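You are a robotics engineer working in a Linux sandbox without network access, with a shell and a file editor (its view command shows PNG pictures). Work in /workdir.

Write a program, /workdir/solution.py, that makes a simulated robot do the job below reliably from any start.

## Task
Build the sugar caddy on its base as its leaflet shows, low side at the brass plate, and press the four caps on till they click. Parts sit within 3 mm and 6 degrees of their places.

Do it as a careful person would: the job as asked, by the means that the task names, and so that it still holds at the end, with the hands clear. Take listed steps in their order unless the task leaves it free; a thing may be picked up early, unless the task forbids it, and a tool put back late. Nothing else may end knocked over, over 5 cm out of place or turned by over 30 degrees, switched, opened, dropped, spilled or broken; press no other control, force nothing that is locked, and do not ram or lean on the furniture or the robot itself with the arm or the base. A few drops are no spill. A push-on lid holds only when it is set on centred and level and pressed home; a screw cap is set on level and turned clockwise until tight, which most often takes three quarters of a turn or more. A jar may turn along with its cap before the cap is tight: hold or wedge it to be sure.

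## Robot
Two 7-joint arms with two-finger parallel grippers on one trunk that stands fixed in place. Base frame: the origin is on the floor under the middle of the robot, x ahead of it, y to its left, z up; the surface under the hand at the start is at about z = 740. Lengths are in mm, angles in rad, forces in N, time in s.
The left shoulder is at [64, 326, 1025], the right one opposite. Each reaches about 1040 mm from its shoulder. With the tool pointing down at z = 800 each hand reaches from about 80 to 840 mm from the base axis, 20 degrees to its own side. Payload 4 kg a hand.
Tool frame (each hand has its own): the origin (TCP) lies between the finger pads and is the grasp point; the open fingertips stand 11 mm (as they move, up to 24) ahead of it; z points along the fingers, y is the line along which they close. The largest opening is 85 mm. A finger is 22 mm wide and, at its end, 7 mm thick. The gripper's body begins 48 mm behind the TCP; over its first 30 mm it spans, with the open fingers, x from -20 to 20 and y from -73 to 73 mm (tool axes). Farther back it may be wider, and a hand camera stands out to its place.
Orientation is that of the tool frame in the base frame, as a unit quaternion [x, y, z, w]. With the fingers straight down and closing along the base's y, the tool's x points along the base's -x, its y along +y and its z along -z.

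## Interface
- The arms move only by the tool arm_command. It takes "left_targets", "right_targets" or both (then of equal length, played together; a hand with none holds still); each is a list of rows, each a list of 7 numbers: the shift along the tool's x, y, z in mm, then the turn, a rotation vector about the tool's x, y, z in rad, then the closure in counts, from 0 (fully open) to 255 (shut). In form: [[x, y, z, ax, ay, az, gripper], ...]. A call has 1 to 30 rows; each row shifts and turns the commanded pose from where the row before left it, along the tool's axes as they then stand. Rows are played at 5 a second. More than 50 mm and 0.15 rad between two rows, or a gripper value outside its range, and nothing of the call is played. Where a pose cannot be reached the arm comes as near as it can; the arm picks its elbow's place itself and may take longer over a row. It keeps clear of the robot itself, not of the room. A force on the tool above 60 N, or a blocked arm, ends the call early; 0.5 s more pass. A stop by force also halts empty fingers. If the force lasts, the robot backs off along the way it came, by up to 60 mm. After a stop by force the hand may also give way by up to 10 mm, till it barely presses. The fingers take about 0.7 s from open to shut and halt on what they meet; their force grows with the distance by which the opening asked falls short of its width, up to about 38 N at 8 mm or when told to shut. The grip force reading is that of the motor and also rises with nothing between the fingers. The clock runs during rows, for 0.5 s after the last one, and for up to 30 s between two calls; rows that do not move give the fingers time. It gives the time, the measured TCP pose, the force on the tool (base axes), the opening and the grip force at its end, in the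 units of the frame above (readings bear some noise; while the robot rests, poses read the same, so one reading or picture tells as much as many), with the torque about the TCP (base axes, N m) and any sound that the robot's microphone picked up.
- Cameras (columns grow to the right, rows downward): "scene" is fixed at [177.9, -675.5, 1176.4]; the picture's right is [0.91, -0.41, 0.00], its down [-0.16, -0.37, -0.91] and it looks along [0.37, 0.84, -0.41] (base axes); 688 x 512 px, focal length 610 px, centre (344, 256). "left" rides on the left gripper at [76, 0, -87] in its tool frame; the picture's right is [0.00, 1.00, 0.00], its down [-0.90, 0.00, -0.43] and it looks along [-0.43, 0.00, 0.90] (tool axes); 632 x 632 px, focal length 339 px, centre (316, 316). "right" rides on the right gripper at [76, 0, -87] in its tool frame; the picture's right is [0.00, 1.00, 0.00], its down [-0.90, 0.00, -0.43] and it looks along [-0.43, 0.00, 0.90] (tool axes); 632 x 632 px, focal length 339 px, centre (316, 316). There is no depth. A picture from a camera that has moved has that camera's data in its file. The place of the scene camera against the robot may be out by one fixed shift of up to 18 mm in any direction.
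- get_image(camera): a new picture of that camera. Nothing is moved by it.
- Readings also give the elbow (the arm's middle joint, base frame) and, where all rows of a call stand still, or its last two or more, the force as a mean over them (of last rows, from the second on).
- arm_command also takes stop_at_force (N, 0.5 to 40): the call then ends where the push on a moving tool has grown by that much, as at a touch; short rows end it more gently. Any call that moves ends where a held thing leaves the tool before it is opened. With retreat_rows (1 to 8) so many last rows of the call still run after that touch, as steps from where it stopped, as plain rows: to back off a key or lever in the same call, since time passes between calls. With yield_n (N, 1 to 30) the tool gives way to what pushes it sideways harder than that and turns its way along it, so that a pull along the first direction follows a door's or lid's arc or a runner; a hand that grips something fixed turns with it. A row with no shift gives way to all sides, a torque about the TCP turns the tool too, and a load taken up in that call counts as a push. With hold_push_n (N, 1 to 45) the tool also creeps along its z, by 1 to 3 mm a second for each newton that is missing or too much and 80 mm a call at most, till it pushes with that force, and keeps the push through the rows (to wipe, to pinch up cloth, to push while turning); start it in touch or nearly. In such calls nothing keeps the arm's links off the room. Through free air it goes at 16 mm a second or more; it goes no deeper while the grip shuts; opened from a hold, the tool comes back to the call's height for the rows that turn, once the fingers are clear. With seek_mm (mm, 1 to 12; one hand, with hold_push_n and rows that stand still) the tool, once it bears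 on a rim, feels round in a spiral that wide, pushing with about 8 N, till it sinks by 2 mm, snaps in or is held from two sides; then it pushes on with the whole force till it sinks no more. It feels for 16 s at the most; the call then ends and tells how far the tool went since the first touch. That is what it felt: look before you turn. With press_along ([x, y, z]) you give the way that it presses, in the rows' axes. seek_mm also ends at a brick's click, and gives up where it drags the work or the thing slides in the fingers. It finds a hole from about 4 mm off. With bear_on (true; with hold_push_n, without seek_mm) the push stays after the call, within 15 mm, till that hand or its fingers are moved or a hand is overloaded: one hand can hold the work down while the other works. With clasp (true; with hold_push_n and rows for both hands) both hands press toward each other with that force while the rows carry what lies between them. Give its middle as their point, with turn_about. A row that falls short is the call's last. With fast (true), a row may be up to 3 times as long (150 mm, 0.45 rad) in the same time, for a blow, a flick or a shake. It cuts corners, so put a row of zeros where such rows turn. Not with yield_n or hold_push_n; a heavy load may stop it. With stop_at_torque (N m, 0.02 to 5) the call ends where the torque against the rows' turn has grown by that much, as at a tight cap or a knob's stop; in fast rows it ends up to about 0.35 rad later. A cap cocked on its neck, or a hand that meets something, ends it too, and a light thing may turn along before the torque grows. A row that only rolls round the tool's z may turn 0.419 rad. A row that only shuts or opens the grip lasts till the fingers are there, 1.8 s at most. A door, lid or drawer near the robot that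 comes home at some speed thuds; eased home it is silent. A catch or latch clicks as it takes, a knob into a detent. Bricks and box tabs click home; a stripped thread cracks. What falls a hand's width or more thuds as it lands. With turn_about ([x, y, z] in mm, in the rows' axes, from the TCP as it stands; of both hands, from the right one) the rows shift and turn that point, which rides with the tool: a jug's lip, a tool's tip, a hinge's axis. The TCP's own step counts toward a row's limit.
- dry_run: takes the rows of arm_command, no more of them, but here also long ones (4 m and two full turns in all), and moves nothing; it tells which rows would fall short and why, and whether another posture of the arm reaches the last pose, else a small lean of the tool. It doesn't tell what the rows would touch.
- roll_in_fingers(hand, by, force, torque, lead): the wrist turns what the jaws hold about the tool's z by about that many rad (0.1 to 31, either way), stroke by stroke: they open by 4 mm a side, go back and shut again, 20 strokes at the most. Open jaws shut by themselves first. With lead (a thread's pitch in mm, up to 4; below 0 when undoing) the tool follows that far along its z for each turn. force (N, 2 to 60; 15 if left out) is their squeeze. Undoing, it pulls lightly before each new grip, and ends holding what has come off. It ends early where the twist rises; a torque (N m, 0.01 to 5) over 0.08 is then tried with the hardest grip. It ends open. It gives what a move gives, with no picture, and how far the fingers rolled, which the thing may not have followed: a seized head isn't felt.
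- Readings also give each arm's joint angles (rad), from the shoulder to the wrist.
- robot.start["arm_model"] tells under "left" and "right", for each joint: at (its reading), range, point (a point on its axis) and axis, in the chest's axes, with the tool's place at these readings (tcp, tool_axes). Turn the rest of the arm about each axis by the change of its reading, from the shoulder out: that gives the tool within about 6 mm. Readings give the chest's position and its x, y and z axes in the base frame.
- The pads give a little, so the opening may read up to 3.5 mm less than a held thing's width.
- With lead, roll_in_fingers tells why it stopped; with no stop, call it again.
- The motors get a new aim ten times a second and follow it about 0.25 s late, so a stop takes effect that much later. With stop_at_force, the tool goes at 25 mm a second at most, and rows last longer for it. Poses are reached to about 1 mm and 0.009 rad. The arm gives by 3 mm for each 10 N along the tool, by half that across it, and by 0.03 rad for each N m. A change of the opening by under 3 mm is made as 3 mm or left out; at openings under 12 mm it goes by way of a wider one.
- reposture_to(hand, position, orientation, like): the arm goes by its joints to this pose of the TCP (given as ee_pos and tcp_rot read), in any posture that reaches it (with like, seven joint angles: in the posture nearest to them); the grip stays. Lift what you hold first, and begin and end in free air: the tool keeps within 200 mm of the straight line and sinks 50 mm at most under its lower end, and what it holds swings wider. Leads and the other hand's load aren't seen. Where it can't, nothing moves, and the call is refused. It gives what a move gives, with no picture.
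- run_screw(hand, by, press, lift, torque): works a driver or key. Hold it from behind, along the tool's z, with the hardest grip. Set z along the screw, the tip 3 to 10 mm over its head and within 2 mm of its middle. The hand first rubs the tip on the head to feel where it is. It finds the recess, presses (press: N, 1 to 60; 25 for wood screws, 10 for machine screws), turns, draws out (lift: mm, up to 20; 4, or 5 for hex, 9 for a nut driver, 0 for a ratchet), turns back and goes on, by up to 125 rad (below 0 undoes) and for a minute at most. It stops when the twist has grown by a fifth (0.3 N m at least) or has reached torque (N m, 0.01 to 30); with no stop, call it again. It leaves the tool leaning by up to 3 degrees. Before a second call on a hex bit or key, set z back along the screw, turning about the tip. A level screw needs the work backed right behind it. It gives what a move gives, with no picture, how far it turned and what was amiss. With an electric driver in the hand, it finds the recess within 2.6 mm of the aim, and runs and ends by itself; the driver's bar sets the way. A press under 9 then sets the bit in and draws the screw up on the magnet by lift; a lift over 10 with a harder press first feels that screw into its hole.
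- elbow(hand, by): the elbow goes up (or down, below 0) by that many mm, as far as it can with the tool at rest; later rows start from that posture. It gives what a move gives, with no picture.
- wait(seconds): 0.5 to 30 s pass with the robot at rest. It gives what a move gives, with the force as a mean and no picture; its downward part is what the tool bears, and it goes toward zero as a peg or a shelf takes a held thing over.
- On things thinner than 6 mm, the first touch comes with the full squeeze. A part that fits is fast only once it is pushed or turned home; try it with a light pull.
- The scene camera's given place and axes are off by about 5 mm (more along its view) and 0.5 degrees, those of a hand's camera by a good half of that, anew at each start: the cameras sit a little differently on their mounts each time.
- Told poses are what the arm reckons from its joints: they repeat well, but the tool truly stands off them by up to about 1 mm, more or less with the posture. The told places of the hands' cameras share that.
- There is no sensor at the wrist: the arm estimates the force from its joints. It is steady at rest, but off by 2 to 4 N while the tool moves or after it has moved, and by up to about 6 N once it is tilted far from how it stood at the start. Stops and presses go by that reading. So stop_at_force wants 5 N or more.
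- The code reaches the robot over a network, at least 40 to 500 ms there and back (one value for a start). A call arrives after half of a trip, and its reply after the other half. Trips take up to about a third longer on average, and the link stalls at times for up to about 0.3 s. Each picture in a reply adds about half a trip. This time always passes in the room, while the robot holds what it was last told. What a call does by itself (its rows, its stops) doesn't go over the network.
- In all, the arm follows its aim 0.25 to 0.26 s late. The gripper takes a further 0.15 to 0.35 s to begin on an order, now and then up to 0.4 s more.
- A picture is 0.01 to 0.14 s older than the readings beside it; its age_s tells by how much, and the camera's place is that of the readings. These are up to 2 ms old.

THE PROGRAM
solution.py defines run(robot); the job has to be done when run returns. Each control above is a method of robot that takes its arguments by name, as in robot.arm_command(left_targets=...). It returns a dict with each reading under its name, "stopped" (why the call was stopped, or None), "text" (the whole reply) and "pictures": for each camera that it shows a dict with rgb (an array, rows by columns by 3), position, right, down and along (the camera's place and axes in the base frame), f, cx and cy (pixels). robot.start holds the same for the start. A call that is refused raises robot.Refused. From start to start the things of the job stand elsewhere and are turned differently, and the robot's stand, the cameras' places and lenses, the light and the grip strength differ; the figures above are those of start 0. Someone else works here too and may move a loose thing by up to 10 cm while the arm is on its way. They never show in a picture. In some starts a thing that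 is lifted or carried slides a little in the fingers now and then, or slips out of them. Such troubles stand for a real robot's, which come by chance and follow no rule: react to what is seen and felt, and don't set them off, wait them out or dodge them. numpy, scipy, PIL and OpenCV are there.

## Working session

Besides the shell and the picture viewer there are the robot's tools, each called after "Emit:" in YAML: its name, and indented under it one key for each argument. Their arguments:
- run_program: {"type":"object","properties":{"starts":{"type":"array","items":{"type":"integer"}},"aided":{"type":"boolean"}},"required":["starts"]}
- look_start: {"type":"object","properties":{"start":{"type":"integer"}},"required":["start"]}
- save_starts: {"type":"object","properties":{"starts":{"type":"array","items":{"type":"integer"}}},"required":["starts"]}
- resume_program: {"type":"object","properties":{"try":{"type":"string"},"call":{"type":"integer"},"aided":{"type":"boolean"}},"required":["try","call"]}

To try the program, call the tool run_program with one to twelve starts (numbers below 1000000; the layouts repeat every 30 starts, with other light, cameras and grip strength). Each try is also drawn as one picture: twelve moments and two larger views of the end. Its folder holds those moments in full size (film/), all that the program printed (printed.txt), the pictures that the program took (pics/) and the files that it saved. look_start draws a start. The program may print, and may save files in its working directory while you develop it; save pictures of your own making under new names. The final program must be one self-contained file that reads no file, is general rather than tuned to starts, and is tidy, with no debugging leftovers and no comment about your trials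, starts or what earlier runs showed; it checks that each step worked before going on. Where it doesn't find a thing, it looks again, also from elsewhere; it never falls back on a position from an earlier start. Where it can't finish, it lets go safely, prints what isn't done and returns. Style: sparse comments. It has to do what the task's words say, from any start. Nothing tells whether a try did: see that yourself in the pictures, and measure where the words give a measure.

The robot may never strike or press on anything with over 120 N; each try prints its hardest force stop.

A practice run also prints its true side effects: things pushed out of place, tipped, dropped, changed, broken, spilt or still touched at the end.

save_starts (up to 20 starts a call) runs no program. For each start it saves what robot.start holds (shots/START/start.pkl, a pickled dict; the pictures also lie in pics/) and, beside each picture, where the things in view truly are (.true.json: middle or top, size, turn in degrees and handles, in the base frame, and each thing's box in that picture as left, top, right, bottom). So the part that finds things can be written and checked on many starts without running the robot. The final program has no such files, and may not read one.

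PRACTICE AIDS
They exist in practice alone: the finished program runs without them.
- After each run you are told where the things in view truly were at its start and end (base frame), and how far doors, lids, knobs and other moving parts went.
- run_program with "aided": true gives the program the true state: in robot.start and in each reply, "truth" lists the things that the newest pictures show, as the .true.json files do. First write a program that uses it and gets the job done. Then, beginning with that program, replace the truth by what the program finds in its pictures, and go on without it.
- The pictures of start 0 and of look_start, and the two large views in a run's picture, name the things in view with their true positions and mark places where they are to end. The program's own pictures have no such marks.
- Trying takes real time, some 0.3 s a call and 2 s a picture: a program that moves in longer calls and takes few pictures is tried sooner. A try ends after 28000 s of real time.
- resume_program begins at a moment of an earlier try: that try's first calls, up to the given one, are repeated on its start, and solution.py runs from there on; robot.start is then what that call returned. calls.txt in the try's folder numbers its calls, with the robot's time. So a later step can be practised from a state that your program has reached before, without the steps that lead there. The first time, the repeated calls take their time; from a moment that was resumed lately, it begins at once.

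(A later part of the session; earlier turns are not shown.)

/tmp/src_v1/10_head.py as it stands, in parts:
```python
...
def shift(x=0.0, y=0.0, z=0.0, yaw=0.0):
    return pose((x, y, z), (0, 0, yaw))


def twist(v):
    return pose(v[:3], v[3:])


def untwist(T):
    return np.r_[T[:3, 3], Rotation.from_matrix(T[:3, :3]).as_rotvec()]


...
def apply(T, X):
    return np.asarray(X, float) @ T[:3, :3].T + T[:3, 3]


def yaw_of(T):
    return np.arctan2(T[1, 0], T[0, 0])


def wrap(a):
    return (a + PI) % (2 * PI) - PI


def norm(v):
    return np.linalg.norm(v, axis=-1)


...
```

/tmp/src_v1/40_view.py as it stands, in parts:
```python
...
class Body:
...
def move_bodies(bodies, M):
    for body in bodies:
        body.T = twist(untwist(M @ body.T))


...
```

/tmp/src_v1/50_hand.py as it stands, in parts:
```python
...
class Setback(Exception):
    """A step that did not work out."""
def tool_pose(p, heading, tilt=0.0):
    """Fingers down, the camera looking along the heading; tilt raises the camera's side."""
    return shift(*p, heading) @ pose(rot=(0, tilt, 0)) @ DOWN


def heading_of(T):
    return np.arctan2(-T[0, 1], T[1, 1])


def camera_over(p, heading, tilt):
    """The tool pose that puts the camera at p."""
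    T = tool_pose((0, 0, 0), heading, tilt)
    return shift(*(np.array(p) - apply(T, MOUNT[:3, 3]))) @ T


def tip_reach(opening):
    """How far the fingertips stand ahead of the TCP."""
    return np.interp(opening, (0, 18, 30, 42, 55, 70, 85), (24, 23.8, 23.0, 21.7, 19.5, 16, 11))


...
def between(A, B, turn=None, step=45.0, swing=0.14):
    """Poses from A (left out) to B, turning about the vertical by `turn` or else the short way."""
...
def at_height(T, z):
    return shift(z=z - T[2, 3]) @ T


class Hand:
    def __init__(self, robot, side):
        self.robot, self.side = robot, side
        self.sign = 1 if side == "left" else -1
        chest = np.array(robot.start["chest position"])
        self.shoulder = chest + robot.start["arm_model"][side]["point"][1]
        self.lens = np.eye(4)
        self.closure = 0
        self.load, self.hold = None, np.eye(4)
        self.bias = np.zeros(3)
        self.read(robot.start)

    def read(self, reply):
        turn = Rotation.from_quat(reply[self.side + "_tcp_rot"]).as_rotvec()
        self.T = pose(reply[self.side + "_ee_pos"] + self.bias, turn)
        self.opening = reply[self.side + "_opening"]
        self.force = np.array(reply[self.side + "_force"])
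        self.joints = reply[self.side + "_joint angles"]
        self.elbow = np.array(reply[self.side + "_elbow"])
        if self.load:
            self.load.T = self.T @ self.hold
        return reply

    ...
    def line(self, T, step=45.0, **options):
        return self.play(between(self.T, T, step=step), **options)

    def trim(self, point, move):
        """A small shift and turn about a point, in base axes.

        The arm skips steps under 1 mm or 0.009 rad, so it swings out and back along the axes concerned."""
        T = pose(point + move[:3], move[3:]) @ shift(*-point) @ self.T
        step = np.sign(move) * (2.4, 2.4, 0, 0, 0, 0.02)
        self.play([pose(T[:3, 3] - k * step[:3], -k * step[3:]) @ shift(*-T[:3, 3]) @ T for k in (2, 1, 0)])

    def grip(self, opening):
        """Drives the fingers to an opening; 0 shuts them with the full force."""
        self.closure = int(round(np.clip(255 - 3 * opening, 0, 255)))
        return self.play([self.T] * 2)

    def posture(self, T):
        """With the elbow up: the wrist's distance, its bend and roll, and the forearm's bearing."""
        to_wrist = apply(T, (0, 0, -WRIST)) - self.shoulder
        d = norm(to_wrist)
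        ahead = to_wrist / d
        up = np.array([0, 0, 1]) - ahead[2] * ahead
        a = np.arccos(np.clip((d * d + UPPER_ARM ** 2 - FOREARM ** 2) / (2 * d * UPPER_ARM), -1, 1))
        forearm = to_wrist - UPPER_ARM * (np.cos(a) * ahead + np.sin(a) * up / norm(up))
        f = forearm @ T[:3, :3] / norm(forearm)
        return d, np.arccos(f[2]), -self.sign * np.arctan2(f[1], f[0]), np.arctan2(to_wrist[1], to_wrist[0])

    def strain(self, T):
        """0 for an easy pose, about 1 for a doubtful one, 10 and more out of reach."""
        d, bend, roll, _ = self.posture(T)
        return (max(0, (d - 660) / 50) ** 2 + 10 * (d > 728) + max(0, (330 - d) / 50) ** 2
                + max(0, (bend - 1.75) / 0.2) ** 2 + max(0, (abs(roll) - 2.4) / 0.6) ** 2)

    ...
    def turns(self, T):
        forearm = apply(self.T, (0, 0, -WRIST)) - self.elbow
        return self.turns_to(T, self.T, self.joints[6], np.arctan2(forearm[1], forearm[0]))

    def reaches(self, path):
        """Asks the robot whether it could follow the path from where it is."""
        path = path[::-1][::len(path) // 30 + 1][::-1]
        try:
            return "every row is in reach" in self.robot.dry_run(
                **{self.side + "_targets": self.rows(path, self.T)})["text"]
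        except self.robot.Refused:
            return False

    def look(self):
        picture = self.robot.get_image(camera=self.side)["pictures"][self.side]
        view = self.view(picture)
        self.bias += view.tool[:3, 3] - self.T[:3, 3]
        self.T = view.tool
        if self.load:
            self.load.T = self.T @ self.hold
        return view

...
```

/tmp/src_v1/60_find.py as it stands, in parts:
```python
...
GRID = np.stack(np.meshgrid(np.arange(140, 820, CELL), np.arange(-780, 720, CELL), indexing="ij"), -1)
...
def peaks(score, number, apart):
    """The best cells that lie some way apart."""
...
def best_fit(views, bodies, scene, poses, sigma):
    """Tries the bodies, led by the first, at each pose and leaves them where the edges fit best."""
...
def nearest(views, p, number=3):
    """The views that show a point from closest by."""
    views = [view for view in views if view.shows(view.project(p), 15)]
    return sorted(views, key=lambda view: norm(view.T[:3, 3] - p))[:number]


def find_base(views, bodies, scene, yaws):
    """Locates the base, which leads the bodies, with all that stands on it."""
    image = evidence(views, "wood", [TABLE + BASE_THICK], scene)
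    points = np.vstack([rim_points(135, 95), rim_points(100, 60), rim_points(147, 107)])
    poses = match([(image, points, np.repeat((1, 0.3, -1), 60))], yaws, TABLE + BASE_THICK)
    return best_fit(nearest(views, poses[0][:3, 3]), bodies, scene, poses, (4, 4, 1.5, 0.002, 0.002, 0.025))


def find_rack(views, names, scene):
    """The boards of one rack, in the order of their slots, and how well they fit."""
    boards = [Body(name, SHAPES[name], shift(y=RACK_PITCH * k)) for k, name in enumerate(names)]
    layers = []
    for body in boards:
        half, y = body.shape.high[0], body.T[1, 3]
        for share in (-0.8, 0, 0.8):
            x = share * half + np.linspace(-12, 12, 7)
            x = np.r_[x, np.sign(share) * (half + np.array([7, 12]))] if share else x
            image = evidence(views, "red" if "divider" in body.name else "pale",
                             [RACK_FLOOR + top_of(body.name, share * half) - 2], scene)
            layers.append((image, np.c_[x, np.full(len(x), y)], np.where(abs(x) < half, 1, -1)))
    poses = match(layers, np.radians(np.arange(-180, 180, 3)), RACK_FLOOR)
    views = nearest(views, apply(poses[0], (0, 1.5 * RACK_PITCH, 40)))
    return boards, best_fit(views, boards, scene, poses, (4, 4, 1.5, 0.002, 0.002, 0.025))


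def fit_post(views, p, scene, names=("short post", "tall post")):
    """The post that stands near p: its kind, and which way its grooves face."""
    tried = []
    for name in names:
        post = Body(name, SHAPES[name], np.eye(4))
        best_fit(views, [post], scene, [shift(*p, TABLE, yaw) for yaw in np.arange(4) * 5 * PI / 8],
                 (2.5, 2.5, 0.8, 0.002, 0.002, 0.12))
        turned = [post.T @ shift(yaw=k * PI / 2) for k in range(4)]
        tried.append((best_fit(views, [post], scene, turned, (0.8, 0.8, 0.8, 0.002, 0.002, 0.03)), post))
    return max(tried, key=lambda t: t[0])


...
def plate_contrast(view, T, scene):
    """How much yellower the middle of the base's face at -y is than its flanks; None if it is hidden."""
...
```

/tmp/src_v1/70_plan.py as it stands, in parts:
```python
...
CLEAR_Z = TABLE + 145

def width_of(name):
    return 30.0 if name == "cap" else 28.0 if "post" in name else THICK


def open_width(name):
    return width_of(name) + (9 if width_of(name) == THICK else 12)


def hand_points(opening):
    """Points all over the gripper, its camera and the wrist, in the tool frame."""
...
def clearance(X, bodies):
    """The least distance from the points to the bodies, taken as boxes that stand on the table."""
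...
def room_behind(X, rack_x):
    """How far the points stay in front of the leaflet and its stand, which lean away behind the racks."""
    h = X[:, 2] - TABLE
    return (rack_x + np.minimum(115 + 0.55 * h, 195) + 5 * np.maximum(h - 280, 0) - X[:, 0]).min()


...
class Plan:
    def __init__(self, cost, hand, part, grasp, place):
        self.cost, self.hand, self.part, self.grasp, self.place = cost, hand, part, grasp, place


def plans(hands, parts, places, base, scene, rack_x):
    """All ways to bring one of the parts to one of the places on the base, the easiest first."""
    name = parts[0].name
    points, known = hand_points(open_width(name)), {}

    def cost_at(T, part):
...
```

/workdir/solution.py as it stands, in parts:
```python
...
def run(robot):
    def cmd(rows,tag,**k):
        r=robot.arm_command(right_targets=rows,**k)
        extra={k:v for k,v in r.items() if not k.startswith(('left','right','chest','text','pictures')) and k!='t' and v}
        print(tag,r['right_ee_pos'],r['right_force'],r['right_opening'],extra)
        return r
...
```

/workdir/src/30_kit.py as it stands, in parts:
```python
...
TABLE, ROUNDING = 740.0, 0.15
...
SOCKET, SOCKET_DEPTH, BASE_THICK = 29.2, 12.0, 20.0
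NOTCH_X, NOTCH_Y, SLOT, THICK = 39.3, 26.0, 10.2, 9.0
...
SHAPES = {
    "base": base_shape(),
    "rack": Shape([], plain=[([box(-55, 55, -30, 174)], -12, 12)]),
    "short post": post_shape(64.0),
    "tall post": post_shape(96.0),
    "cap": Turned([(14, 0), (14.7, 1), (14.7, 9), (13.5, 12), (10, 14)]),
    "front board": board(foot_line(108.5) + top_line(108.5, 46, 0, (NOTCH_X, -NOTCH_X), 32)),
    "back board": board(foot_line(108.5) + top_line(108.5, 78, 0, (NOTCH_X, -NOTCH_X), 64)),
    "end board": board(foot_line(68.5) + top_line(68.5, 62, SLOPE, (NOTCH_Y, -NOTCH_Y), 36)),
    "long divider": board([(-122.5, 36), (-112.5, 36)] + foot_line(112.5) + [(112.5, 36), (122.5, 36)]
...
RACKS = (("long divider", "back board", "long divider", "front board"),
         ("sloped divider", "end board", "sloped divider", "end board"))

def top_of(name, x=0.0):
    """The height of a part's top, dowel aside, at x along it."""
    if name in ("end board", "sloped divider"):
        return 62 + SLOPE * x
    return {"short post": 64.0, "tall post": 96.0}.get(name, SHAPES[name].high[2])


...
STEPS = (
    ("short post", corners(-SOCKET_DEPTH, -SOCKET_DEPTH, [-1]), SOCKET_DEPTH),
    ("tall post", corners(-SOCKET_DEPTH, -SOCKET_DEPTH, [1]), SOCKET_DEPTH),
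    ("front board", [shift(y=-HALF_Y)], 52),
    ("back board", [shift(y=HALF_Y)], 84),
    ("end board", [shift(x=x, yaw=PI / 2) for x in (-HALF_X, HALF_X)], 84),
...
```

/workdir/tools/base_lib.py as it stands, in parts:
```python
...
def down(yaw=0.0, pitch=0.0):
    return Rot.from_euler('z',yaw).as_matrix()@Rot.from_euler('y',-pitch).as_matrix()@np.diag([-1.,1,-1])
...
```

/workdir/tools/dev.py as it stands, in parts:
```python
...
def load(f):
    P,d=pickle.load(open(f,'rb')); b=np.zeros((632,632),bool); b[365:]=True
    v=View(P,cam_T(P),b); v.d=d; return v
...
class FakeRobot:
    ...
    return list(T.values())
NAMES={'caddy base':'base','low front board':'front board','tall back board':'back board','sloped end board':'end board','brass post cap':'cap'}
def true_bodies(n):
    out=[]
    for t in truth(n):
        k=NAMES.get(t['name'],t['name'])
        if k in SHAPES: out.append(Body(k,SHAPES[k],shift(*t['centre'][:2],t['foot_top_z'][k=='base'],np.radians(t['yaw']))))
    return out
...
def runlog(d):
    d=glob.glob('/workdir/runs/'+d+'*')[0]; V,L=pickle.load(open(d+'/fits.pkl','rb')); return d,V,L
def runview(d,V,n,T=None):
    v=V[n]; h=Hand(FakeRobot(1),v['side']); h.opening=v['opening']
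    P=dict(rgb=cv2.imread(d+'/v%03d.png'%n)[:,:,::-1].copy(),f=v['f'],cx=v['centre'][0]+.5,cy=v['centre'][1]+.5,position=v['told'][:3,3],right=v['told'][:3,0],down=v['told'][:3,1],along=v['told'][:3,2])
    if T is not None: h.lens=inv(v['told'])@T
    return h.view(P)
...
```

View /workdir/view/a.png

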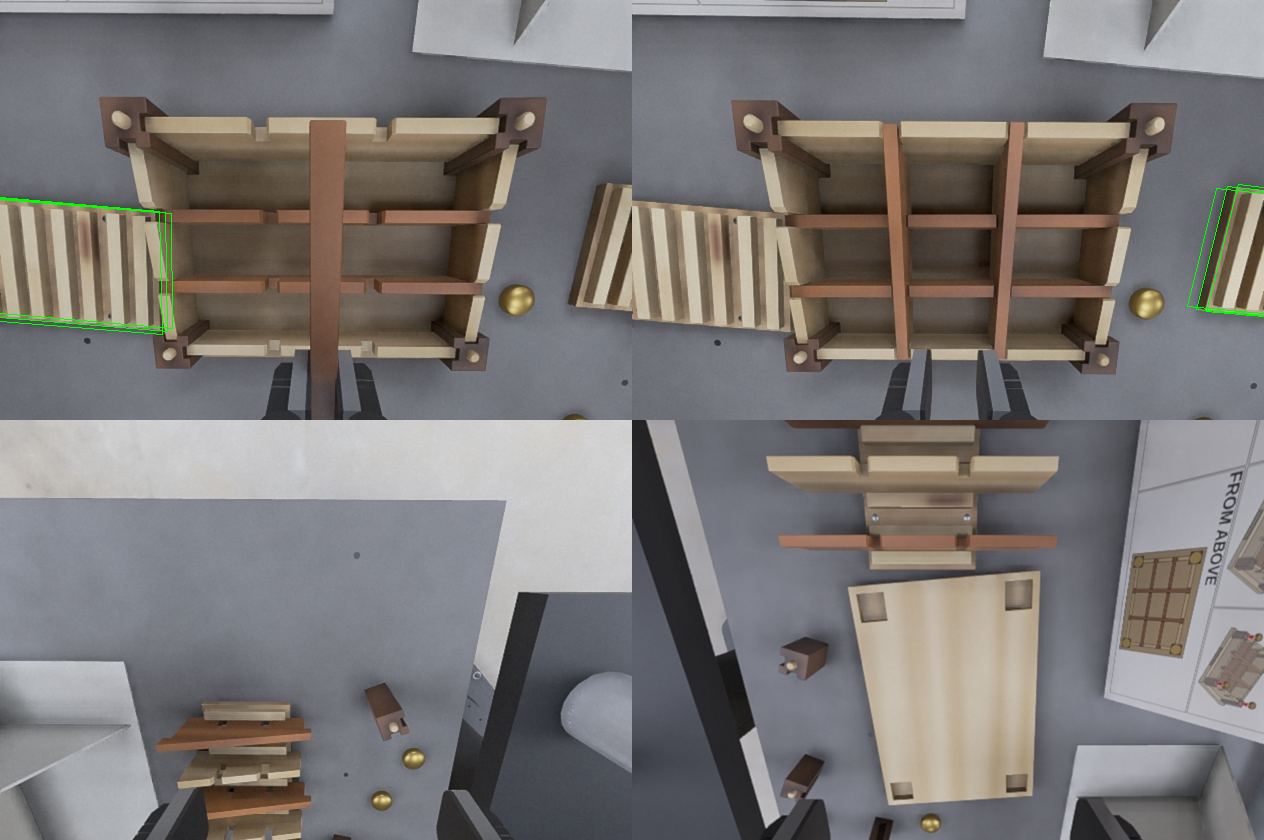

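```bash
cd /workdir; python3 - <<'E'
def sub(f,a,b):
    s=open(f).read(); assert s.count(a)==1,(f,a,s.count(a)); open(f,'w').write(s.replace(a,b))
sub('src/50_hand.py','''        self.bias = np.zeros(3)
''','''        self.bias = np.zeros(3)
        self.clicked = False
''')
sub('src/50_hand.py','''        self.elbow = np.array(reply[self.side + "_elbow"])
''','''        self.elbow = np.array(reply[self.side + "_elbow"])
        self.clicked |= any(word in str(reply.get("heard")) for word in ("snap", "click"))
''')
sub('src/50_hand.py','''def camera_over(''','''def tilt_of(T):
    return -np.arcsin((shift(yaw=-heading_of(T)) @ T)[0, 2])


def camera_over(''')
sub('src/50_hand.py','''    def posture(self, T):''','''    def feels(self, name):
        return -4 < self.opening - width_of(name) < 1.5

    def posture(self, T):''')
sub('src/70_plan.py','''def width_of(name):
    return 30.0 if name == "cap" else 28.0 if "post" in name else THICK


''','')
sub('src/30_kit.py','''def top_of(name''','''def width_of(name):
    return 30.0 if name == "cap" else 28.0 if "post" in name else THICK


def top_of(name''')
sub('src/60_find.py','''    return boards, best_fit(views, boards, scene, poses, (4, 4, 1.5, 0.002, 0.002, 0.025))''',
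'''    bodies = [Body("rack", SHAPES["rack"], np.eye(4))] + boards
    return bodies, best_fit(views, bodies, scene, poses, (4, 4, 1.5, 0.002, 0.002, 0.025))''')
sub('src/60_find.py','"""The boards of one rack, in the order of their slots, and how well they fit."""','"""A rack, followed by its boards, and how well they fit."""')
sub('src/60_find.py','''        turned = [post.T @ shift(yaw=k * PI / 2) for k in range(4)]
        tried.append((best_fit(views, [post], scene, turned, (0.8, 0.8, 0.8, 0.002, 0.002, 0.03)), post))
''','''        tried.append((fit_grooves(views, post, scene), post))
''')
sub('src/60_find.py','''def fit_post(views''','''def fit_grooves(views, post, scene):
    turned = [post.T @ shift(yaw=k * PI / 2) for k in range(4)]
    return best_fit(views, [post], scene, turned, (0.8, 0.8, 0.8, 0.002, 0.002, 0.03))


def fit_post(views''')
E
cat > src/80_job.py <<'E'

# ---------------------------------------------------------------- the job

SURVEY = ((420, 480), (480, 240), (400, 0))
ROUGH = (3.5, 3.5, 1.2, 0.002, 0.002, 0.012)
CLOSE = (0.8, 0.8, 0.6, 0.001, 0.001, 0.002)


def levelled(T, z):
    return shift(T[0, 3], T[1, 3], z, yaw_of(T))


class Job:
    def __init__(self, robot):
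        self.robot = robot
        self.hands = [Hand(robot, "left"), Hand(robot, "right")]
        self.base = Body("base", SHAPES["base"], np.eye(4))
        self.built, self.loose, self.racks, self.parked = [], [], [], []
        self.rack_x = 400.0
        self.plan, self.failed = None, []

    @property
    def caddy(self):
        return [self.base] + self.built

    @property
    def scene(self):
        return self.caddy + self.racks + self.loose + [hand.load for hand in self.hands if hand.load]

    @property
    def posts(self):
        return [body for body in self.built if "post" in body.name]

    @property
    def nearest_hands(self):
        return sorted(self.hands, key=lambda hand: hand in self.parked)

    # ------------------------------------------------------------ moving

    def routes(self, hand, T):
        """Ways to T that go up, across over everything on the table, and down."""
        X = hand_points(hand.opening)[::4]
        if hand.load:
            X = np.vstack([X, apply(hand.hold, hand.load.shape.corners)])
        z = CLEAR_Z - min((X @ P[2, :3]).min() for P in (hand.T, T))
        A, B = at_height(hand.T, max(z, hand.T[2, 3])), at_height(T, max(z, T[2, 3]))
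        least = min(0, *(room_behind(apply(P, X), self.rack_x) for P in (hand.T, A, B, T))) - 3
        for turn in hand.turns(T):
            for x in (None, 420, 350):
                across = between(A, B, turn)
                if x:
                    C, D = (shift(x=min(0, x - P[0, 3])) @ P for P in (A, B))
                    across = between(A, C) + between(C, D, turn) + between(D, B)
                if all(room_behind(apply(P, X), self.rack_x) > least for P in across):
                    yield between(hand.T, A) + across + between(B, T)

    def travel(self, hand, T):
        """Takes the hand to T, with the other one out of the way; False if it cannot get there."""
        for other in self.hands:
            if other is not hand:
                self.park(other)
        return self.drive(hand, T)

    def drive(self, hand, T):
        for path in self.routes(hand, T):
            if hand.reaches(path):
                self.parked = [other for other in self.parked if other is not hand]
                self.check(hand, hand.play(path))
                return norm(hand.T[:3, 3] - T[:3, 3]) < 8
        return False

    def check(self, hand, reply):
        if hand.load and not hand.feels(hand.load.name):
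            raise Setback(f"the {hand.load.name} slipped out of the fingers")
        if reply["stopped"]:
            raise Setback(f"the {hand.side} hand was {reply['stopped']}")

    def park(self, hand):
        T = tool_pose((330, 540 * hand.sign, 1060), PI + 0.6 * hand.sign)
        if hand not in self.parked:
            if hand.joints[1] < -0.3 or not self.drive(hand, T):
                hand.line(at_height(hand.T, max(hand.T[2, 3], 1060)))
                hand.read(self.robot.reposture_to(
                    hand=hand.side, position=T[:3, 3].tolist(), like=[-0.6 * hand.sign, 0.2, 0, 1.6, 0, 1.3, 0],
                    orientation=Rotation.from_matrix(T[:3, :3]).as_quat().tolist()))
            self.parked.append(hand)

    def look_from(self, hand, poses):
        """A picture from the first of the poses that the hand can reach, or None."""
        for T in poses:
            if room_behind(apply(T, hand_points(hand.opening)), self.rack_x) > -10 and self.travel(hand, T):
                return hand.look()
        return None

    # ------------------------------------------------------------ finding the kit

    def survey(self, attempt):
        """Pictures of the whole table; later attempts take them from other places."""
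        views = []
        for hand in self.nearest_hands:
            if not hand.load:
                hand.grip(85)
            for x, y in SURVEY:
                p = (x + 50 * np.sin(2.1 * attempt), (y + 60 * np.sin(4.4 * attempt)) * hand.sign, 1150)
                views.append(self.look_from(hand, [camera_over(p, -hand.sign * PI / 2, t) for t in (0, 0.2)]))
        return [view for view in views if view]

    def calibrate(self, hand, views):
        """Works out how the hand's camera sits on its mount, from pictures of the base taken all round."""
        x, y = self.base.T[:2, 3]
        views = [view for view in views if view.hand is hand]
        for heading, z in ((-hand.sign * PI / 2, 1010), (PI, 1060), (hand.sign * PI / 2, 1030)):
            p = np.array([x - 50 * np.cos(heading), y - 50 * np.sin(heading), z])
            views.append(self.look_from(hand, [camera_over(p - (back, 0, 0), heading, 0.15) for back in (0, 60, 120)]))
        sightings = []
        for view in filter(None, views):
            base = Body("base", SHAPES["base"], self.base.T)
            fit_edges([view], [base], [], base.T, (5, 5, 4, 0.008, 0.008, 0.015))
            fit = fit_edges([view], [base], [], base.T, (5, 5, 5, 0.02, 0.02, 0.02), search=False)
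            note("sight", fit.count, fit.support)  # DEV
            if fit.count > 200 and fit.support > 0.6:
                spread = np.linalg.inv(fit.info / 2 + 1e-4 * np.eye(6)) + np.diag([0.4] * 3 + [0.001] * 3) ** 2
                sightings.append((view.told, inv(view.T) @ base.T, np.linalg.inv(np.linalg.cholesky(spread))))

        def misfit(v):
            T = levelled(self.base.T, TABLE + BASE_THICK) @ shift(*v[6:])
            return np.concatenate([W @ untwist(inv(T) @ told @ twist(v[:6]) @ seen) for told, seen, W in sightings]
                                  + [v / (3, 3, 3, 0.006, 0.006, 0.006, 50, 50, 0.5, 1)])

        best = least_squares(misfit, np.zeros(10), loss="soft_l1", x_scale=[1, 1, 1] + [0.003] * 3 + [1, 1, 1, 0.003])
        note("lens", hand.side, len(sightings), best.x, best.cost)  # DEV
        if len(sightings) < 4 or best.cost > 6 * len(sightings):
            raise Setback(f"the {hand.side} camera's pictures of the base do not agree")
        hand.lens = twist(best.x[:6])
        self.base.T = levelled(self.base.T, TABLE + BASE_THICK) @ shift(*best.x[6:8], 0, best.x[9])

    def find_kit(self, attempt):
        views = self.survey(attempt)
        self.loose, self.racks = [], []
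        if find_base(views, self.caddy, [], np.radians(np.arange(-180, 0, 3))) < 0.4:
            raise Setback("the base was not found")
        self.rack_x = max(self.rack_x, self.base.T[0, 3] - 20)
        for hand in self.nearest_hands:
            self.calibrate(hand, views)
        for view in views:
            view.T = view.told @ view.hand.lens
        for names in RACKS:
            bodies, support = find_rack(views, names, self.scene)
            note("rack", support, bodies[0].T[:3, 3])  # DEV
            if support < 0.55:
                raise Setback("a rack was not found")
            self.racks.append(bodies[0])
            self.loose += bodies[1:]
        self.rack_x = max(rack.T[0, 3] for rack in self.racks)
        missing = self.find_small_parts(views)
        if missing:
            raise Setback("not found: " + ", ".join(missing))
        self.find_plate()

    def find_again(self, attempt):
        """Looks for everything that is loose, after something has moved."""
        views = self.survey(attempt)
        self.loose = [body for body in self.loose if width_of(body.name) == THICK]
        before, others = self.base.T, self.racks + self.loose
        support = best_fit(nearest(views, before[:3, 3]), self.caddy, others, [before], ROUGH)
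        note("base again", support)  # DEV
        if support < 0.7:
            support = find_base(views, self.caddy, others, yaw_of(before) + np.radians(np.arange(-75, 76, 3)))
            note("base moved", support, untwist(inv(before) @ self.base.T))  # DEV
        if support < 0.55:
            move_bodies(self.caddy, before @ inv(self.base.T))
            raise Setback("the base was not found")
        missing = self.find_small_parts(views)
        if missing:
            raise Setback("not found: " + ", ".join(missing))

    def find_small_parts(self, views):
        """Finds the posts and caps that stand on the table; returns the names of those it misses."""
        missing = []
        for find, names in ((find_posts, ["short post", "tall post"] * 2), (find_caps, ["cap"] * 4)):
            for body in self.scene:
                if body.name in names:
                    names.remove(body.name)
            for support, body in find(views, self.scene, len(names)) if names else ():
                note("found", body.name, support, body.T[:3, 3], np.degrees(yaw_of(body.T)))  # DEV
                if body.name in names and support > 0.6 and clearance(body.T[None, :3, 3], self.scene) > 8:
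                    names.remove(body.name)
                    body.T = levelled(body.T, TABLE)
                    self.loose.append(body)
            missing += names
        return missing

    def find_plate(self):
        """Looks at the long face nearer the robot, and turns the base's frame so that the plate is at its -y."""
        if self.base.T[0, 1] < 0:
            self.base.T = self.base.T @ shift(yaw=PI)
        for hand, along in itertools.product(self.nearest_hands, (0, 70, -70)):
            view = self.look_from(hand, [camera_over(apply(self.base.T, (along, -out, 265)), heading, 0.15)
                                         for out in (215, 185) for heading in (-hand.sign * PI / 2, hand.sign * PI / 2)])
            if view:
                self.see_caddy(view, ROUGH)
                contrast = plate_contrast(view, self.base.T, self.loose)
                note("plate", contrast)  # DEV
                if contrast is not None and not 0.03 < contrast < 0.08:
                    self.base.T = self.base.T @ shift(yaw=PI * (contrast < 0.05))
                    return
        raise Setback("the brass plate was not seen")

    # ------------------------------------------------------------ close looks

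    def see_caddy(self, view, sigma):
        if sigma is ROUGH:
            move_bodies(self.caddy, levelled(self.base.T, TABLE + BASE_THICK) @ inv(self.base.T))
        before = self.base.T
        fit = fit_edges([view], self.caddy, self.scene, before, sigma)
        note("caddy", fit.support, fit.count, fit.move)  # DEV
        if fit.support < 0.6:
            move_bodies(self.caddy, before @ inv(self.base.T))
            raise Setback("the base is not where it was")

    def overview(self, hand):
        """Locates the caddy, and each post in its socket, from above."""
        heading, tilt, (x, y) = heading_of(hand.T), tilt_of(hand.T), self.base.T[:2, 3]
        lead = 40 - 230 * np.tan(0.44 - tilt) if tilt > 0.1 else -20
        T = camera_over((x + lead * np.cos(heading), y + lead * np.sin(heading), TABLE + 325), heading, tilt)
        view = self.look_from(hand, [shift(*(share * (hand.T - T)[:2, 3])) @ T for share in (0, 0.3, 0.6, 1)])
        if view is None:
            raise Setback("the caddy cannot be looked at")
        self.see_caddy(view, ROUGH)
        for post in self.posts:
            before = post.T
            fit = fit_edges([view], [post], self.scene, before, (0.4, 0.4, 0.01, 1e-4, 1e-4, 0.01), search=False)
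            if fit.count < 60 or fit.support < 0.55:
                post.T = before
        return view

    def see_load(self, hand, view, sigma):
        """Measures how the part sits in the fingers."""
        fit = fit_edges([view], [hand.load], self.scene, view.tool, sigma)
        hand.hold = inv(view.tool) @ hand.load.T
        note("load", fit.support, fit.count, fit.move, untwist(hand.hold @ self.plan.grasp))  # DEV
        return fit

    # ------------------------------------------------------------ handling

    def pick(self, plan):
        hand, part = plan.hand, plan.part
        hand.grip(open_width(part.name))
        depth = top_of(part.name) - apply(plan.grasp, (0, 0, 24))[2]
        if not self.travel(hand, shift(z=depth + 55) @ part.T @ plan.grasp):
            raise Setback(f"the {part.name} is out of reach")
        for rise in (depth + 20, depth + 12):
            view, before = hand.look(), part.T
            turn = 0.001 if part.name == "cap" else 0.04 if "post" in part.name else 0.006
            fit = fit_edges([view], [part], self.scene, before, (2, 2, 0.6, 0.002, 0.002, turn))
            note("see", fit.support, fit.count, fit.move)  # DEV
            if fit.support < 0.5:
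                raise Setback(f"the {part.name} is not where it was")
            if "post" in part.name:
                fit_grooves([view], part, self.scene)
                if abs(wrap(yaw_of(part.T) - yaw_of(before))) > 0.5:
                    raise Setback(f"the {part.name} faces another way")
            part.T = levelled(part.T, before[2, 3])
            self.check(hand, hand.line(shift(z=rise) @ part.T @ plan.grasp, step=12 if rise > depth + 15 else 4))
        T = part.T @ plan.grasp
        self.check(hand, hand.line(T, step=5, stop_at_force=9))
        hand.grip(0)
        note("gripped", part.name, hand.opening, hand.force, untwist(inv(T) @ hand.T))  # DEV
        if not hand.feels(part.name):
            raise Setback(f"the {part.name} is not between the fingers")
        self.loose.remove(part)
        plan.origin = part.T
        hand.load, hand.hold = part, inv(plan.grasp) @ shift(z=T[2, 3] - hand.T[2, 3])
        self.check(hand, hand.line(shift(z=30) @ hand.T, step=8))

    def aim(self, plan):
        """The part's place on the base; boards and caps go where their posts really stand."""
        T = self.base.T @ plan.place
        if "board" in plan.part.name:
            grooves = np.vstack([apply(inv(T) @ post.T, [(11.5, 0, 60), (0, 11.5, 60)]) for post in self.posts])
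            a, b = sorted(grooves[np.argsort(abs(grooves[:, 1]))[:2]], key=lambda p: p[0])
            return T @ shift(*(a + b)[:2] / 2, 0, np.arctan2(*(b - a)[1::-1]))
        if plan.part.name == "cap":
            post = min(self.posts, key=lambda body: norm(body.T[:2, 3] - T[:2, 3]))
            return shift(*(apply(post.T, (0, 0, top_of(post.name))) - T[:3, 3])) @ T
        return T

    def align(self, plan, height):
        """Brings the part straight above its place, as the hand's camera sees the two."""
        hand, part = plan.hand, plan.part
        self.check(hand, hand.line(shift(z=height) @ self.aim(plan) @ inv(hand.hold), step=6))
        play = 0.35 if "divider" in part.name else 0.25
        slack = np.array([play, play, 1.2, 0.006, 0.006, play / part.shape.high[0]])
        for turn in range(7):
            view = hand.look()
            self.see_caddy(view, CLOSE)
            self.see_load(hand, view, (0.5, 0.3, 0.3, 0.002, 0.003, 0.002))
            goal = shift(z=height) @ self.aim(plan)
            move = np.r_[goal[:3, 3] - part.T[:3, 3], untwist(goal @ inv(part.T))[3:]]
            note("align", move)  # DEV
            move *= abs(move) > slack * (1 + 0.2 * turn)
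            if not move.any():
                break
            hand.trim(part.T[:3, 3], move)

    def insert(self, plan, entry):
        hand, part = plan.hand, plan.part
        if not self.travel(hand, shift(z=entry + 25) @ self.aim(plan) @ inv(hand.hold)):
            raise Setback(f"the place of the {part.name} is out of reach")
        view = hand.look()
        self.see_caddy(view, ROUGH)
        self.see_load(hand, view, (1.5, 0.3, 1.0, 0.002, 0.004, 0.002))
        for _ in range(3):
            self.align(plan, entry + 4)
            seat = self.aim(plan)[2, 3]
            reply = hand.line(shift(z=seat - 1.5 - part.T[2, 3]) @ hand.T, step=2.5, stop_at_force=7)
            left = part.T[2, 3] - seat
            note("down", left, hand.force, reply["stopped"])  # DEV
            self.check(hand, {"stopped": None})
            if left < (3.5 if part.name == "cap" else 1.8):
                return
            hand.look()  # DEV
            hand.line(shift(z=entry + 6 - left) @ hand.T, step=4)
        raise Setback(f"the {part.name} does not go in")

    def release(self, hand):
        part, hand.load = hand.load, None
        hand.grip(open_width(part.name))
        hand.line(shift(z=45) @ hand.T, step=10)

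    def set_down(self, hand, T):
        """Stands the held part on the table or in its rack."""
        part = hand.load
        if not self.travel(hand, shift(z=25) @ T @ inv(hand.hold)):
            raise Setback(f"the {part.name} cannot be put down")
        hand.line(shift(z=-3) @ T @ inv(hand.hold), step=2.5, stop_at_force=7)
        if part.T[2, 3] > T[2, 3] + 6:
            raise Setback(f"the {part.name} cannot be put down")
        self.release(hand)
        part.T = T
        self.loose.append(part)

    def press(self, hand, cap):
        """Presses on the cap with shut fingers, harder and harder, till it clicks."""
        heading, tilt = heading_of(hand.T), tilt_of(hand.T)
        top = apply(cap.T, (0, 0, cap.shape.high[2]))
        for tilt in (0, tilt):
            T = tool_pose(top, heading, tilt) @ shift(x=np.clip(70 * tilt, -8, 8), z=-tip_reach(0))
            if hand.strain(T) < 0.5:
                break
        hand.grip(0)
        self.check(hand, hand.line(shift(z=8) @ T, step=8))
        hand.line(shift(z=-4) @ T, step=2.5, stop_at_force=6)
        while not hand.clicked and hand.force[2] < 52 and hand.T[2, 3] > T[2, 3] - 6:
            if hand.line(shift(z=-3) @ hand.T)["stopped"]:
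                break
        note("pressed", hand.clicked, hand.force, hand.T[:3, 3] - T[:3, 3])  # DEV
        hand.line(shift(z=30 + hand.force[2]) @ hand.T, step=10)
        hand.grip(open_width("cap"))
        if not hand.clicked:
            print("A cap did not click.")

    # ------------------------------------------------------------ the steps

    def plans(self, parts, places, base):
        """The ways to bring a part to a place, with those that have failed before put last."""
        ways = plans(self.hands, parts, places, base, self.scene, self.rack_x)
        for plan, other in itertools.product(ways, self.failed):
            plan.cost += 4 * plan.resembles(other)
        return sorted(ways, key=lambda plan: plan.cost)

    def choose(self, name, places):
        """The easiest way to the hardest place, so that it gets the first choice of parts."""
        parts = [body for body in self.loose if body.name == name]
        if not parts:
            raise Setback(f"no {name} is left")
        ways = self.plans(parts, places, self.base.T)
        return max((next(plan for plan in ways if norm(plan.place[:3, 3] - place[:3, 3]) < 1) for place in places),
                   key=lambda plan: plan.cost)

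    def relay(self, plan):
        """Moves a post or cap to a free spot if it is easier to fit from there; tells whether it did."""
        part, others = plan.part, [body for body in self.scene if body is not plan.part]
        legs = []
        for spot in free_spots(others, self.rack_x):
            for T in (shift(*spot, TABLE, k * PI / 4) for k in range(1 if part.name == "cap" else 8)):
                onward = plans(self.hands, [Body(part.name, part.shape, T)], [plan.place], self.base.T, others,
                               self.rack_x)[0]
                first = self.plans([part], [T], np.eye(4))[0]
                legs.append((first.cost + onward.cost, first))
        cost, first = min(legs, key=lambda leg: leg[0], default=(np.inf, None))
        note("relay", plan.cost, cost)  # DEV
        if cost + 3 > plan.cost:
            return False
        self.plan = first
        self.pick(first)
        self.set_down(first.hand, first.place)
        return True

    def build(self, name, places, entry):
        """Fits one part and strikes its place from the list."""
        if not any(hand.load for hand in self.hands):
            self.plan = self.choose(name, places)
            if self.plan.cost > 6 and width_of(name) > THICK and self.relay(self.plan):
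                self.plan = self.choose(name, places)
            note("=====", name, self.plan.hand.side, self.plan.cost, self.plan.part.T[:3, 3], self.plan.place[:3, 3], tilt_of(self.plan.grasp))  # DEV
            self.pick(self.plan)
        plan, hand, part = self.plan, self.plan.hand, self.plan.part
        hand.clicked = False
        if not self.travel(hand, at_height(self.aim(plan), CLEAR_Z + 10) @ inv(hand.hold)):
            raise Setback(f"the place of the {name} is out of reach")
        self.see_load(hand, self.overview(hand), (1.5, 0.5, 1.5, 0.003, 0.01, 0.005))
        self.insert(plan, entry)
        self.release(hand)
        part.T, part.place = self.aim(plan), plan.place
        self.built.append(part)
        places[:] = [place for place in places if norm(place[:3, 3] - plan.place[:3, 3]) > 1]
        self.plan = None
        if name == "cap":
            self.press(hand, part)
        view = self.overview(hand)
        probe = Body(part.name, part.shape, part.T)  # DEV
        fit = fit_edges([view], [probe], [b for b in self.scene if b is not part], part.T, (1, 1, 1, 0.01, 0.01, 0.01))  # DEV
        note("placed", fit.support, fit.count, fit.move)  # DEV

    def back_off(self):
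        """After a setback: lifts the hands clear, and puts back a part whose plan has failed twice."""
        plan = self.plan
        for hand in self.hands:
            if hand.load and not hand.feels(hand.load.name):
                part, hand.load = hand.load, None
                part.T = plan.origin
                self.loose.append(part)
            if not hand.load and hand not in self.parked:
                hand.grip(open_width(plan.part.name) if plan else hand.opening + 3)
            if hand.T[2, 3] < CLEAR_Z + 100:
                hand.line(at_height(hand.T, CLEAR_Z + 100), step=10)
        if plan:
            self.failed.append(plan)
            if plan.hand.load and self.failed.count(plan) > 1:
                self.set_down(plan.hand, plan.origin)

    def persist(self, step, tries):
        """Calls step(attempt) till it goes through without a setback."""
        for attempt in range(tries):
            try:
                if attempt:
                    self.back_off()
                return step(attempt)
            except (Setback, self.robot.Refused) as setback:
                print("Setback:", setback)
                note("SETBACK", setback)  # DEV
        raise Setback("too many setbacks")

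    def work(self, name, places, entry):
        count = len(places)

        def step(attempt):
            if attempt:
                self.find_again(attempt)
            if len(places) == count:
                self.build(name, places, entry)

        self.persist(step, 4)
E
cat > src/90_main.py <<'E'


def run(robot):
    job = Job(robot)
    steps = [(name, list(places), entry) for name, places, entry in STEPS]
    try:
        job.persist(job.find_kit, 4)
        for name, places, entry in steps:
            while places:
                job.work(name, places, entry)
    except Setback:
        print("Not done:", ", ".join(f"{len(places)} x {name}" for name, places, _ in steps if places))
    for hand in job.hands:
        job.park(hand)
E
python3 - <<'E'
def sub(f,a,b):
    s=open(f).read(); assert s.count(a)==1,(f,a,s.count(a)); open(f,'w').write(s.replace(a,b))
sub('/workdir/src/70_plan.py','''        self.cost, self.hand, self.part, self.grasp, self.place = cost, hand, part, grasp, place
''','''        self.cost, self.hand, self.part, self.grasp, self.place = cost, hand, part, grasp, place
        self.origin = part.T

    def resembles(self, other):
        return (self.hand is other.hand and self.part.name == other.part.name
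                and abs(self.place @ self.grasp - other.place @ other.grasp).max() < 0.3
                and norm(self.origin[:3, 3] - other.origin[:3, 3]) < 10)
''')
s=open('/workdir/src/70_plan.py').read()
s+='''

def free_spots(scene, rack_x, number=3):
    """Roomy places on the table, among the things that stand on it and near the robot's middle."""
    feet = np.vstack([apply(body.T, body.shape.corners)[:, :2] for body in scene])
    hull = cv2.convexHull(feet.astype(np.float32))
    score = np.full(GRID.shape[:2], -9.0)
    for i in itertools.product(range(0, len(GRID), 6), range(0, GRID.shape[1], 6)):
        x, y = GRID[i]
        if x < rack_x + 20 and abs(y) < 400 and cv2.pointPolygonTest(hull, (x, y), True) > -10:
            room = clearance(np.array([(x, y, TABLE)]), scene)
            score[i] = min(room, 65) - 0.05 * np.hypot(x - 420, y) if room > 35 else -9
    return [GRID[i] for i, value in peaks(score, number, 70) if value > 0]
'''
open('/workdir/src/70_plan.py','w').write(s)
E
cat > src/dev_extra.py <<'E'


# ---- dev hooks
import pickle, traceback, time
_LOG, _V, _TRUTH = [], [], [None]
_NAMES = {'caddy base': 'base', 'low front board': 'front board', 'tall back board': 'back board', 'sloped end board': 'end board', 'brass post cap': 'cap'}
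def _fmt(a):
    if isinstance(a, (np.ndarray, list)) and len(a) and not isinstance(a[0], str):
        a = np.array(a, float)
        if len(a) >= 6: return "[" + " ".join("%.2f" % v for v in a[:3]) + " | " + " ".join("%.1f" % (1000 * v) for v in a[3:6]) + "".join(" %.2f" % v for v in a[6:]) + "]"
        return "[" + " ".join("%.2f" % v for v in a) + "]"
    return "%.2f" % a if isinstance(a, (float, np.floating)) else str(a)
_CALLS = [0]
def note(*a):
    with open("log.txt", "a") as f: f.write("p%d c%d " % (len(_V) - 1, _CALLS[0]) + " ".join(_fmt(v) for v in a) + "\n")
_look, _fit, _run = Hand.look, fit_edges, run
def _look2(self):
    v = _look(self); v.n = len(_V); _V.append(dict(told=v.told, tool=v.tool, f=v.f, centre=v.centre, side=self.side, opening=self.opening, read=self.T.copy(), lens=self.lens.copy(), truth=_TRUTH[0], load=self.load and (self.load.name, self.load.T.copy())))
    cv2.imwrite("v%03d.png" % v.n, v.rgb[:, :, ::-1])
    if self.load and _TRUTH[0]:
        s = self.load.shape; c = apply(self.load.T, (s.low + s.high) / 2)
        ts = [t for t in _TRUTH[0] if _NAMES.get(t["name"], t["name"]) == self.load.name]
        if ts:
            t = min(ts, key=lambda t: norm(t["centre"] - c))
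            if norm(t["centre"] - c) < 60: note("true-believed", (t["centre"] - c) @ v.tool[:3, :3], "tilt", t["tilt"], "believed %.1f" % np.degrees(np.arccos(min(1, self.load.T[2, 2]))))
    return v
Hand.look = _look2
def fit_edges(views, bodies, scene, pivot, sigma, search=True):
    before = [b.T.copy() for b in bodies]
    r = _fit(views, bodies, scene, pivot, sigma, search)
    if len(views) == 1:
        _LOG.append(dict(n=views[0].n, T=views[0].T.copy(), before=before, bodies=[(b.name, b.T.copy()) for b in bodies], scene=[(b.name, b.T.copy()) for b in scene if b not in bodies], pivot=pivot.copy(), sigma=sigma, search=search, support=r.support, count=r.count, move=r.move))
    return r
class _Proxy:
    def __init__(self, robot): self._r, self.start, self.Refused = robot, robot.start, robot.Refused
    def __getattr__(self, name):
        def call(**k):
            _CALLS[0] += 1
            r = getattr(self._r, name)(**k)
            if name == "get_image": _TRUTH[0] = r.get("truth")
            if name == "dry_run" and "every row is in reach" not in r["text"]: note("dry", r["text"][:160].replace("\n", " "))
            if name != "dry_run" and (r.get("heard") or r.get("stopped")): note("EVENT", r.get("t"), r.get("heard"), str(r.get("stopped"))[:110], r.get("left_opening"), r.get("right_opening"))
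            return r
        return call
def run(robot):
    t0 = time.process_time()
    try:
        _run(_Proxy(robot))
    except Exception:
        print(traceback.format_exc()[-900:])
    finally:
        note("cpu", time.process_time() - t0)
        pickle.dump((_V, _LOG), open("fits.pkl", "wb"))
E
tools/build.sh
cat > /tmp/t12.py <<'E'
exec(open('/workdir/tools/dev.py').read())
for n,nm in ((3,'cap'),(10,'tall post')):
    r=FakeRobot(n); J=Job(r); B=true_bodies(n); J.base=[b for b in B if b.name=='base'][0]
    J.loose=[b for b in B if b.name!='base']; J.rack_x=max(b.T[0,3] for b in B if 'board' in b.name)
    J.pick=lambda p:print('pick',p.hand.side,p.cost,p.part.T[:3,3]); J.set_down=lambda h,T:print('down',T[:3,3])
    places=[s for s in STEPS if s[0]==nm][0][1]
    t0=time.time(); p=J.choose(nm,places); print(n,p.cost,p.part.T[:3,3]); print(J.relay(p),time.time()-t0)
E
python3 /tmp/t12.py
```

```text
1433 solution.py
3 13.117007301732214 [ 413. -160.  740.]
relay 13.117007301732214 13.117007301732214
False 1.5665628910064697
10 2.1648740455596953 [386. 254. 740.]
relay 2.1648740455596953 0.7855499014792213
False 3.8551597595214844
```

Emit:
run_program:
  starts: [3,5,10]
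  aided: true

```text
start 3: the program ran to its end; ended at 259 s after 138 calls; force stops 0; side effects: none; picture: runs/015_start3/film.png
truly, at the start (base frame, mm): caddy base middle [604.0, 86.0, 750.0], turned -85.0 degrees; short post middle [480.0, -154.0, 776.0], turned 60.0 degrees; short post middle [392.0, -273.0, 776.0], turned -29.0 degrees; tall post middle [397.0, 244.0, 792.0], turned 46.0 degrees; tall post middle [357.0, -58.0, 792.0], turned 105.0 degrees; low front board middle [555.0, 412.0, 775.0], turned 0.0 degrees; tall back board middle [555.0, 316.0, 791.0], turned 0.0 degrees; long divider middle [555.0, 364.0, 777.0], turned 0.0 degrees; long divider middle [555.0, 268.0, 777.0], turned 0.0 degrees; sloped end board middle [610.0, -168.0, 790.0], turned 0.0 degrees; sloped end board middle [610.0, -264.0, 790.0], turned 0.0 degrees; sloped divider middle [610.0, -216.0, 791.0], turned 0.0 degrees; sloped divider middle [610.0, -312.0, 791.0], turned 0.0 degrees; brass post cap middle [413.0, -160.0, 747.0], turned 172.0 degrees; brass post cap middle [452.0, -266.0, 747.0], turned 92.0 degrees; brass post cap middle [553.0, -125.0, 747.0], turned -40.0 degrees
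truly, at the end (base frame, mm): caddy base middle [604.0, 86.0, 750.0], turned -85.0 degrees; short post middle [444.0, -79.0, 754.0], turned 1.0 degrees; short post middle [392.0, -273.0, 776.0], turned -29.0 degrees; tall post middle [397.0, 244.0, 792.0], turned 46.0 degrees; tall post middle [357.0, -58.0, 792.0], turned 105.0 degrees; low front board middle [555.0, 412.0, 775.0], turned 0.0 degrees; tall back board middle [555.0, 316.0, 791.0], turned 0.0 degrees; long divider middle [555.0, 364.0, 777.0], turned 0.0 degrees; long divider middle [555.0, 268.0, 777.0], turned 0.0 degrees; sloped end board middle [610.0, -168.0, 790.0], turned 0.0 degrees; sloped end board middle [610.0, -264.0, 790.0], turned 0.0 degrees; sloped divider middle [610.0, -216.0, 791.0], turned 0.0 degrees; sloped divider middle [610.0, -312.0, 791.0], turned 0.0 degrees; brass post cap middle [413.0, -160.0, 747.0], turned 172.0 degrees; brass post cap middle [452.0, -266.0, 747.0], turned 92.0 degrees; brass post cap middle [553.0, -125.0, 747.0], turned -40.0 degrees
Setback: the short post slipped out of the fingers
Setback: not found: short post
Setback: not found: short post
Setback: not found: short post
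Not done: 2 x short post, 2 x tall post, 1 x front board, 1 x back board, 2 x end board, 2 x long divider, 2 x sloped divider, 4 x cap

start 5: the program ran to its end; ended at 1185 s after 781 calls; force stops 0; side effects: none; picture: runs/015_start5/film.png
truly, at the start (base frame, mm): caddy base middle [453.0, 27.0, 750.0], turned 84.0 degrees; short post middle [254.0, 305.0, 776.0], turned 4.0 degrees; short post middle [268.0, -86.0, 776.0], turned 79.0 degrees; tall post middle [301.0, 453.0, 792.0], turned -101.0 degrees; tall post middle [239.0, 68.0, 792.0], turned -121.0 degrees; low front board middle [405.0, 412.0, 775.0], turned 0.0 degrees; tall back board middle [405.0, 316.0, 791.0], turned 0.0 degrees; long divider middle [405.0, 364.0, 777.0], turned 0.0 degrees; long divider middle [405.0, 268.0, 777.0], turned 0.0 degrees; sloped end board middle [460.0, -168.0, 790.0], turned 0.0 degrees; sloped end board middle [460.0, -264.0, 790.0], turned 0.0 degrees; sloped divider middle [460.0, -216.0, 791.0], turned 0.0 degrees; sloped divider middle [460.0, -312.0, 791.0], turned 0.0 degrees; brass post cap middle [234.0, -169.0, 747.0], turned -118.0 degrees; brass post cap middle [241.0, -252.0, 747.0], turned 168.0 degrees; brass post cap middle [320.0, -161.0, 747.0], turned -132.0 degrees
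truly, at the end (base frame, mm): caddy base middle [453.0, 27.0, 750.0], turned 84.0 degrees; short post middle [542.0, 137.0, 784.0], turned 174.0 degrees; short post middle [519.0, -98.0, 784.0], turned 84.0 degrees; tall post middle [363.0, -84.0, 800.0], turned -6.0 degrees; tall post middle [387.0, 152.0, 800.0], turned -96.0 degrees; low front board middle [531.0, 19.0, 783.0], turned 84.0 degrees; tall back board middle [375.0, 34.0, 799.0], turned -96.0 degrees; long divider middle [478.0, 24.0, 785.0], turned 84.0 degrees; long divider middle [427.0, 29.0, 785.0], turned -96.0 degrees; sloped end board middle [464.0, 144.0, 798.0], turned 174.0 degrees; sloped end board middle [442.0, -91.0, 798.0], turned 175.0 degrees; sloped divider middle [448.0, -12.0, 799.0], turned 175.0 degrees; sloped divider middle [456.0, 66.0, 799.0], turned 174.0 degrees; brass post cap middle [364.0, -84.0, 851.0], turned -123.0 degrees; brass post cap middle [387.0, 152.0, 851.0], turned 13.0 degrees; brass post cap middle [519.0, -98.0, 851.0], turned -138.0 degrees
Setback: the tall post faces another way
Setback: the sloped divider does not go in
Setback: the sloped divider does not go in
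Setback: the sloped divider cannot be put down
Setback: the cap slipped out of the fingers

start 10: the program ran to its end; ended at 821 s after 642 calls; force stops 0; side effects: none; picture: runs/015_start10/film.png
truly, at the start (base frame, mm): caddy base middle [620.0, 21.0, 750.0], turned -87.0 degrees; short post middle [414.0, 146.0, 776.0], turned 155.0 degrees; short post middle [444.0, 92.0, 776.0], turned 39.0 degrees; tall post middle [386.0, 254.0, 792.0], turned -6.0 degrees; tall post middle [691.0, -161.0, 792.0], turned -109.0 degrees; low front board middle [555.0, 362.0, 775.0], turned 0.0 degrees; tall back board middle [555.0, 266.0, 791.0], turned 0.0 degrees; long divider middle [555.0, 314.0, 777.0], turned 0.0 degrees; long divider middle [555.0, 218.0, 777.0], turned 0.0 degrees; sloped end board middle [610.0, -218.0, 790.0], turned 0.0 degrees; sloped end board middle [610.0, -314.0, 790.0], turned 0.0 degrees; sloped divider middle [610.0, -266.0, 791.0], turned 0.0 degrees; sloped divider middle [610.0, -362.0, 791.0], turned 0.0 degrees; brass post cap middle [406.0, -39.0, 747.0], turned 5.0 degrees; brass post cap middle [453.0, -250.0, 747.0], turned -117.0 degrees; brass post cap middle [385.0, -152.0, 747.0], turned 109.0 degrees
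truly, at the end (base frame, mm): caddy base middle [620.0, 21.0, 750.0], turned -87.0 degrees; short post middle [536.0, 135.0, 784.0], turned -87.0 degrees; short post middle [548.0, -101.0, 784.0], turned 3.0 degrees; tall post middle [704.0, -94.0, 800.0], turned 93.0 degrees; tall post middle [692.0, 142.0, 800.0], turned -177.0 degrees; low front board middle [542.0, 17.0, 783.0], turned -87.0 degrees; tall back board middle [698.0, 24.0, 799.0], turned -87.0 degrees; long divider middle [594.0, 20.0, 785.0], turned -87.0 degrees; long divider middle [646.0, 22.0, 785.0], turned -87.0 degrees; sloped end board middle [615.0, 139.0, 798.0], turned 2.0 degrees; sloped end board middle [626.0, -97.0, 798.0], turned 3.0 degrees; sloped divider middle [623.0, -18.0, 799.0], turned 3.0 degrees; sloped divider middle [618.0, 60.0, 799.0], turned 3.0 degrees; brass post cap middle [548.0, -101.0, 819.0], turned 98.0 degrees; brass post cap middle [536.0, 135.0, 819.0], turned 6.0 degrees; brass post cap middle [692.0, 142.0, 851.0], turned -69.0 degrees
```

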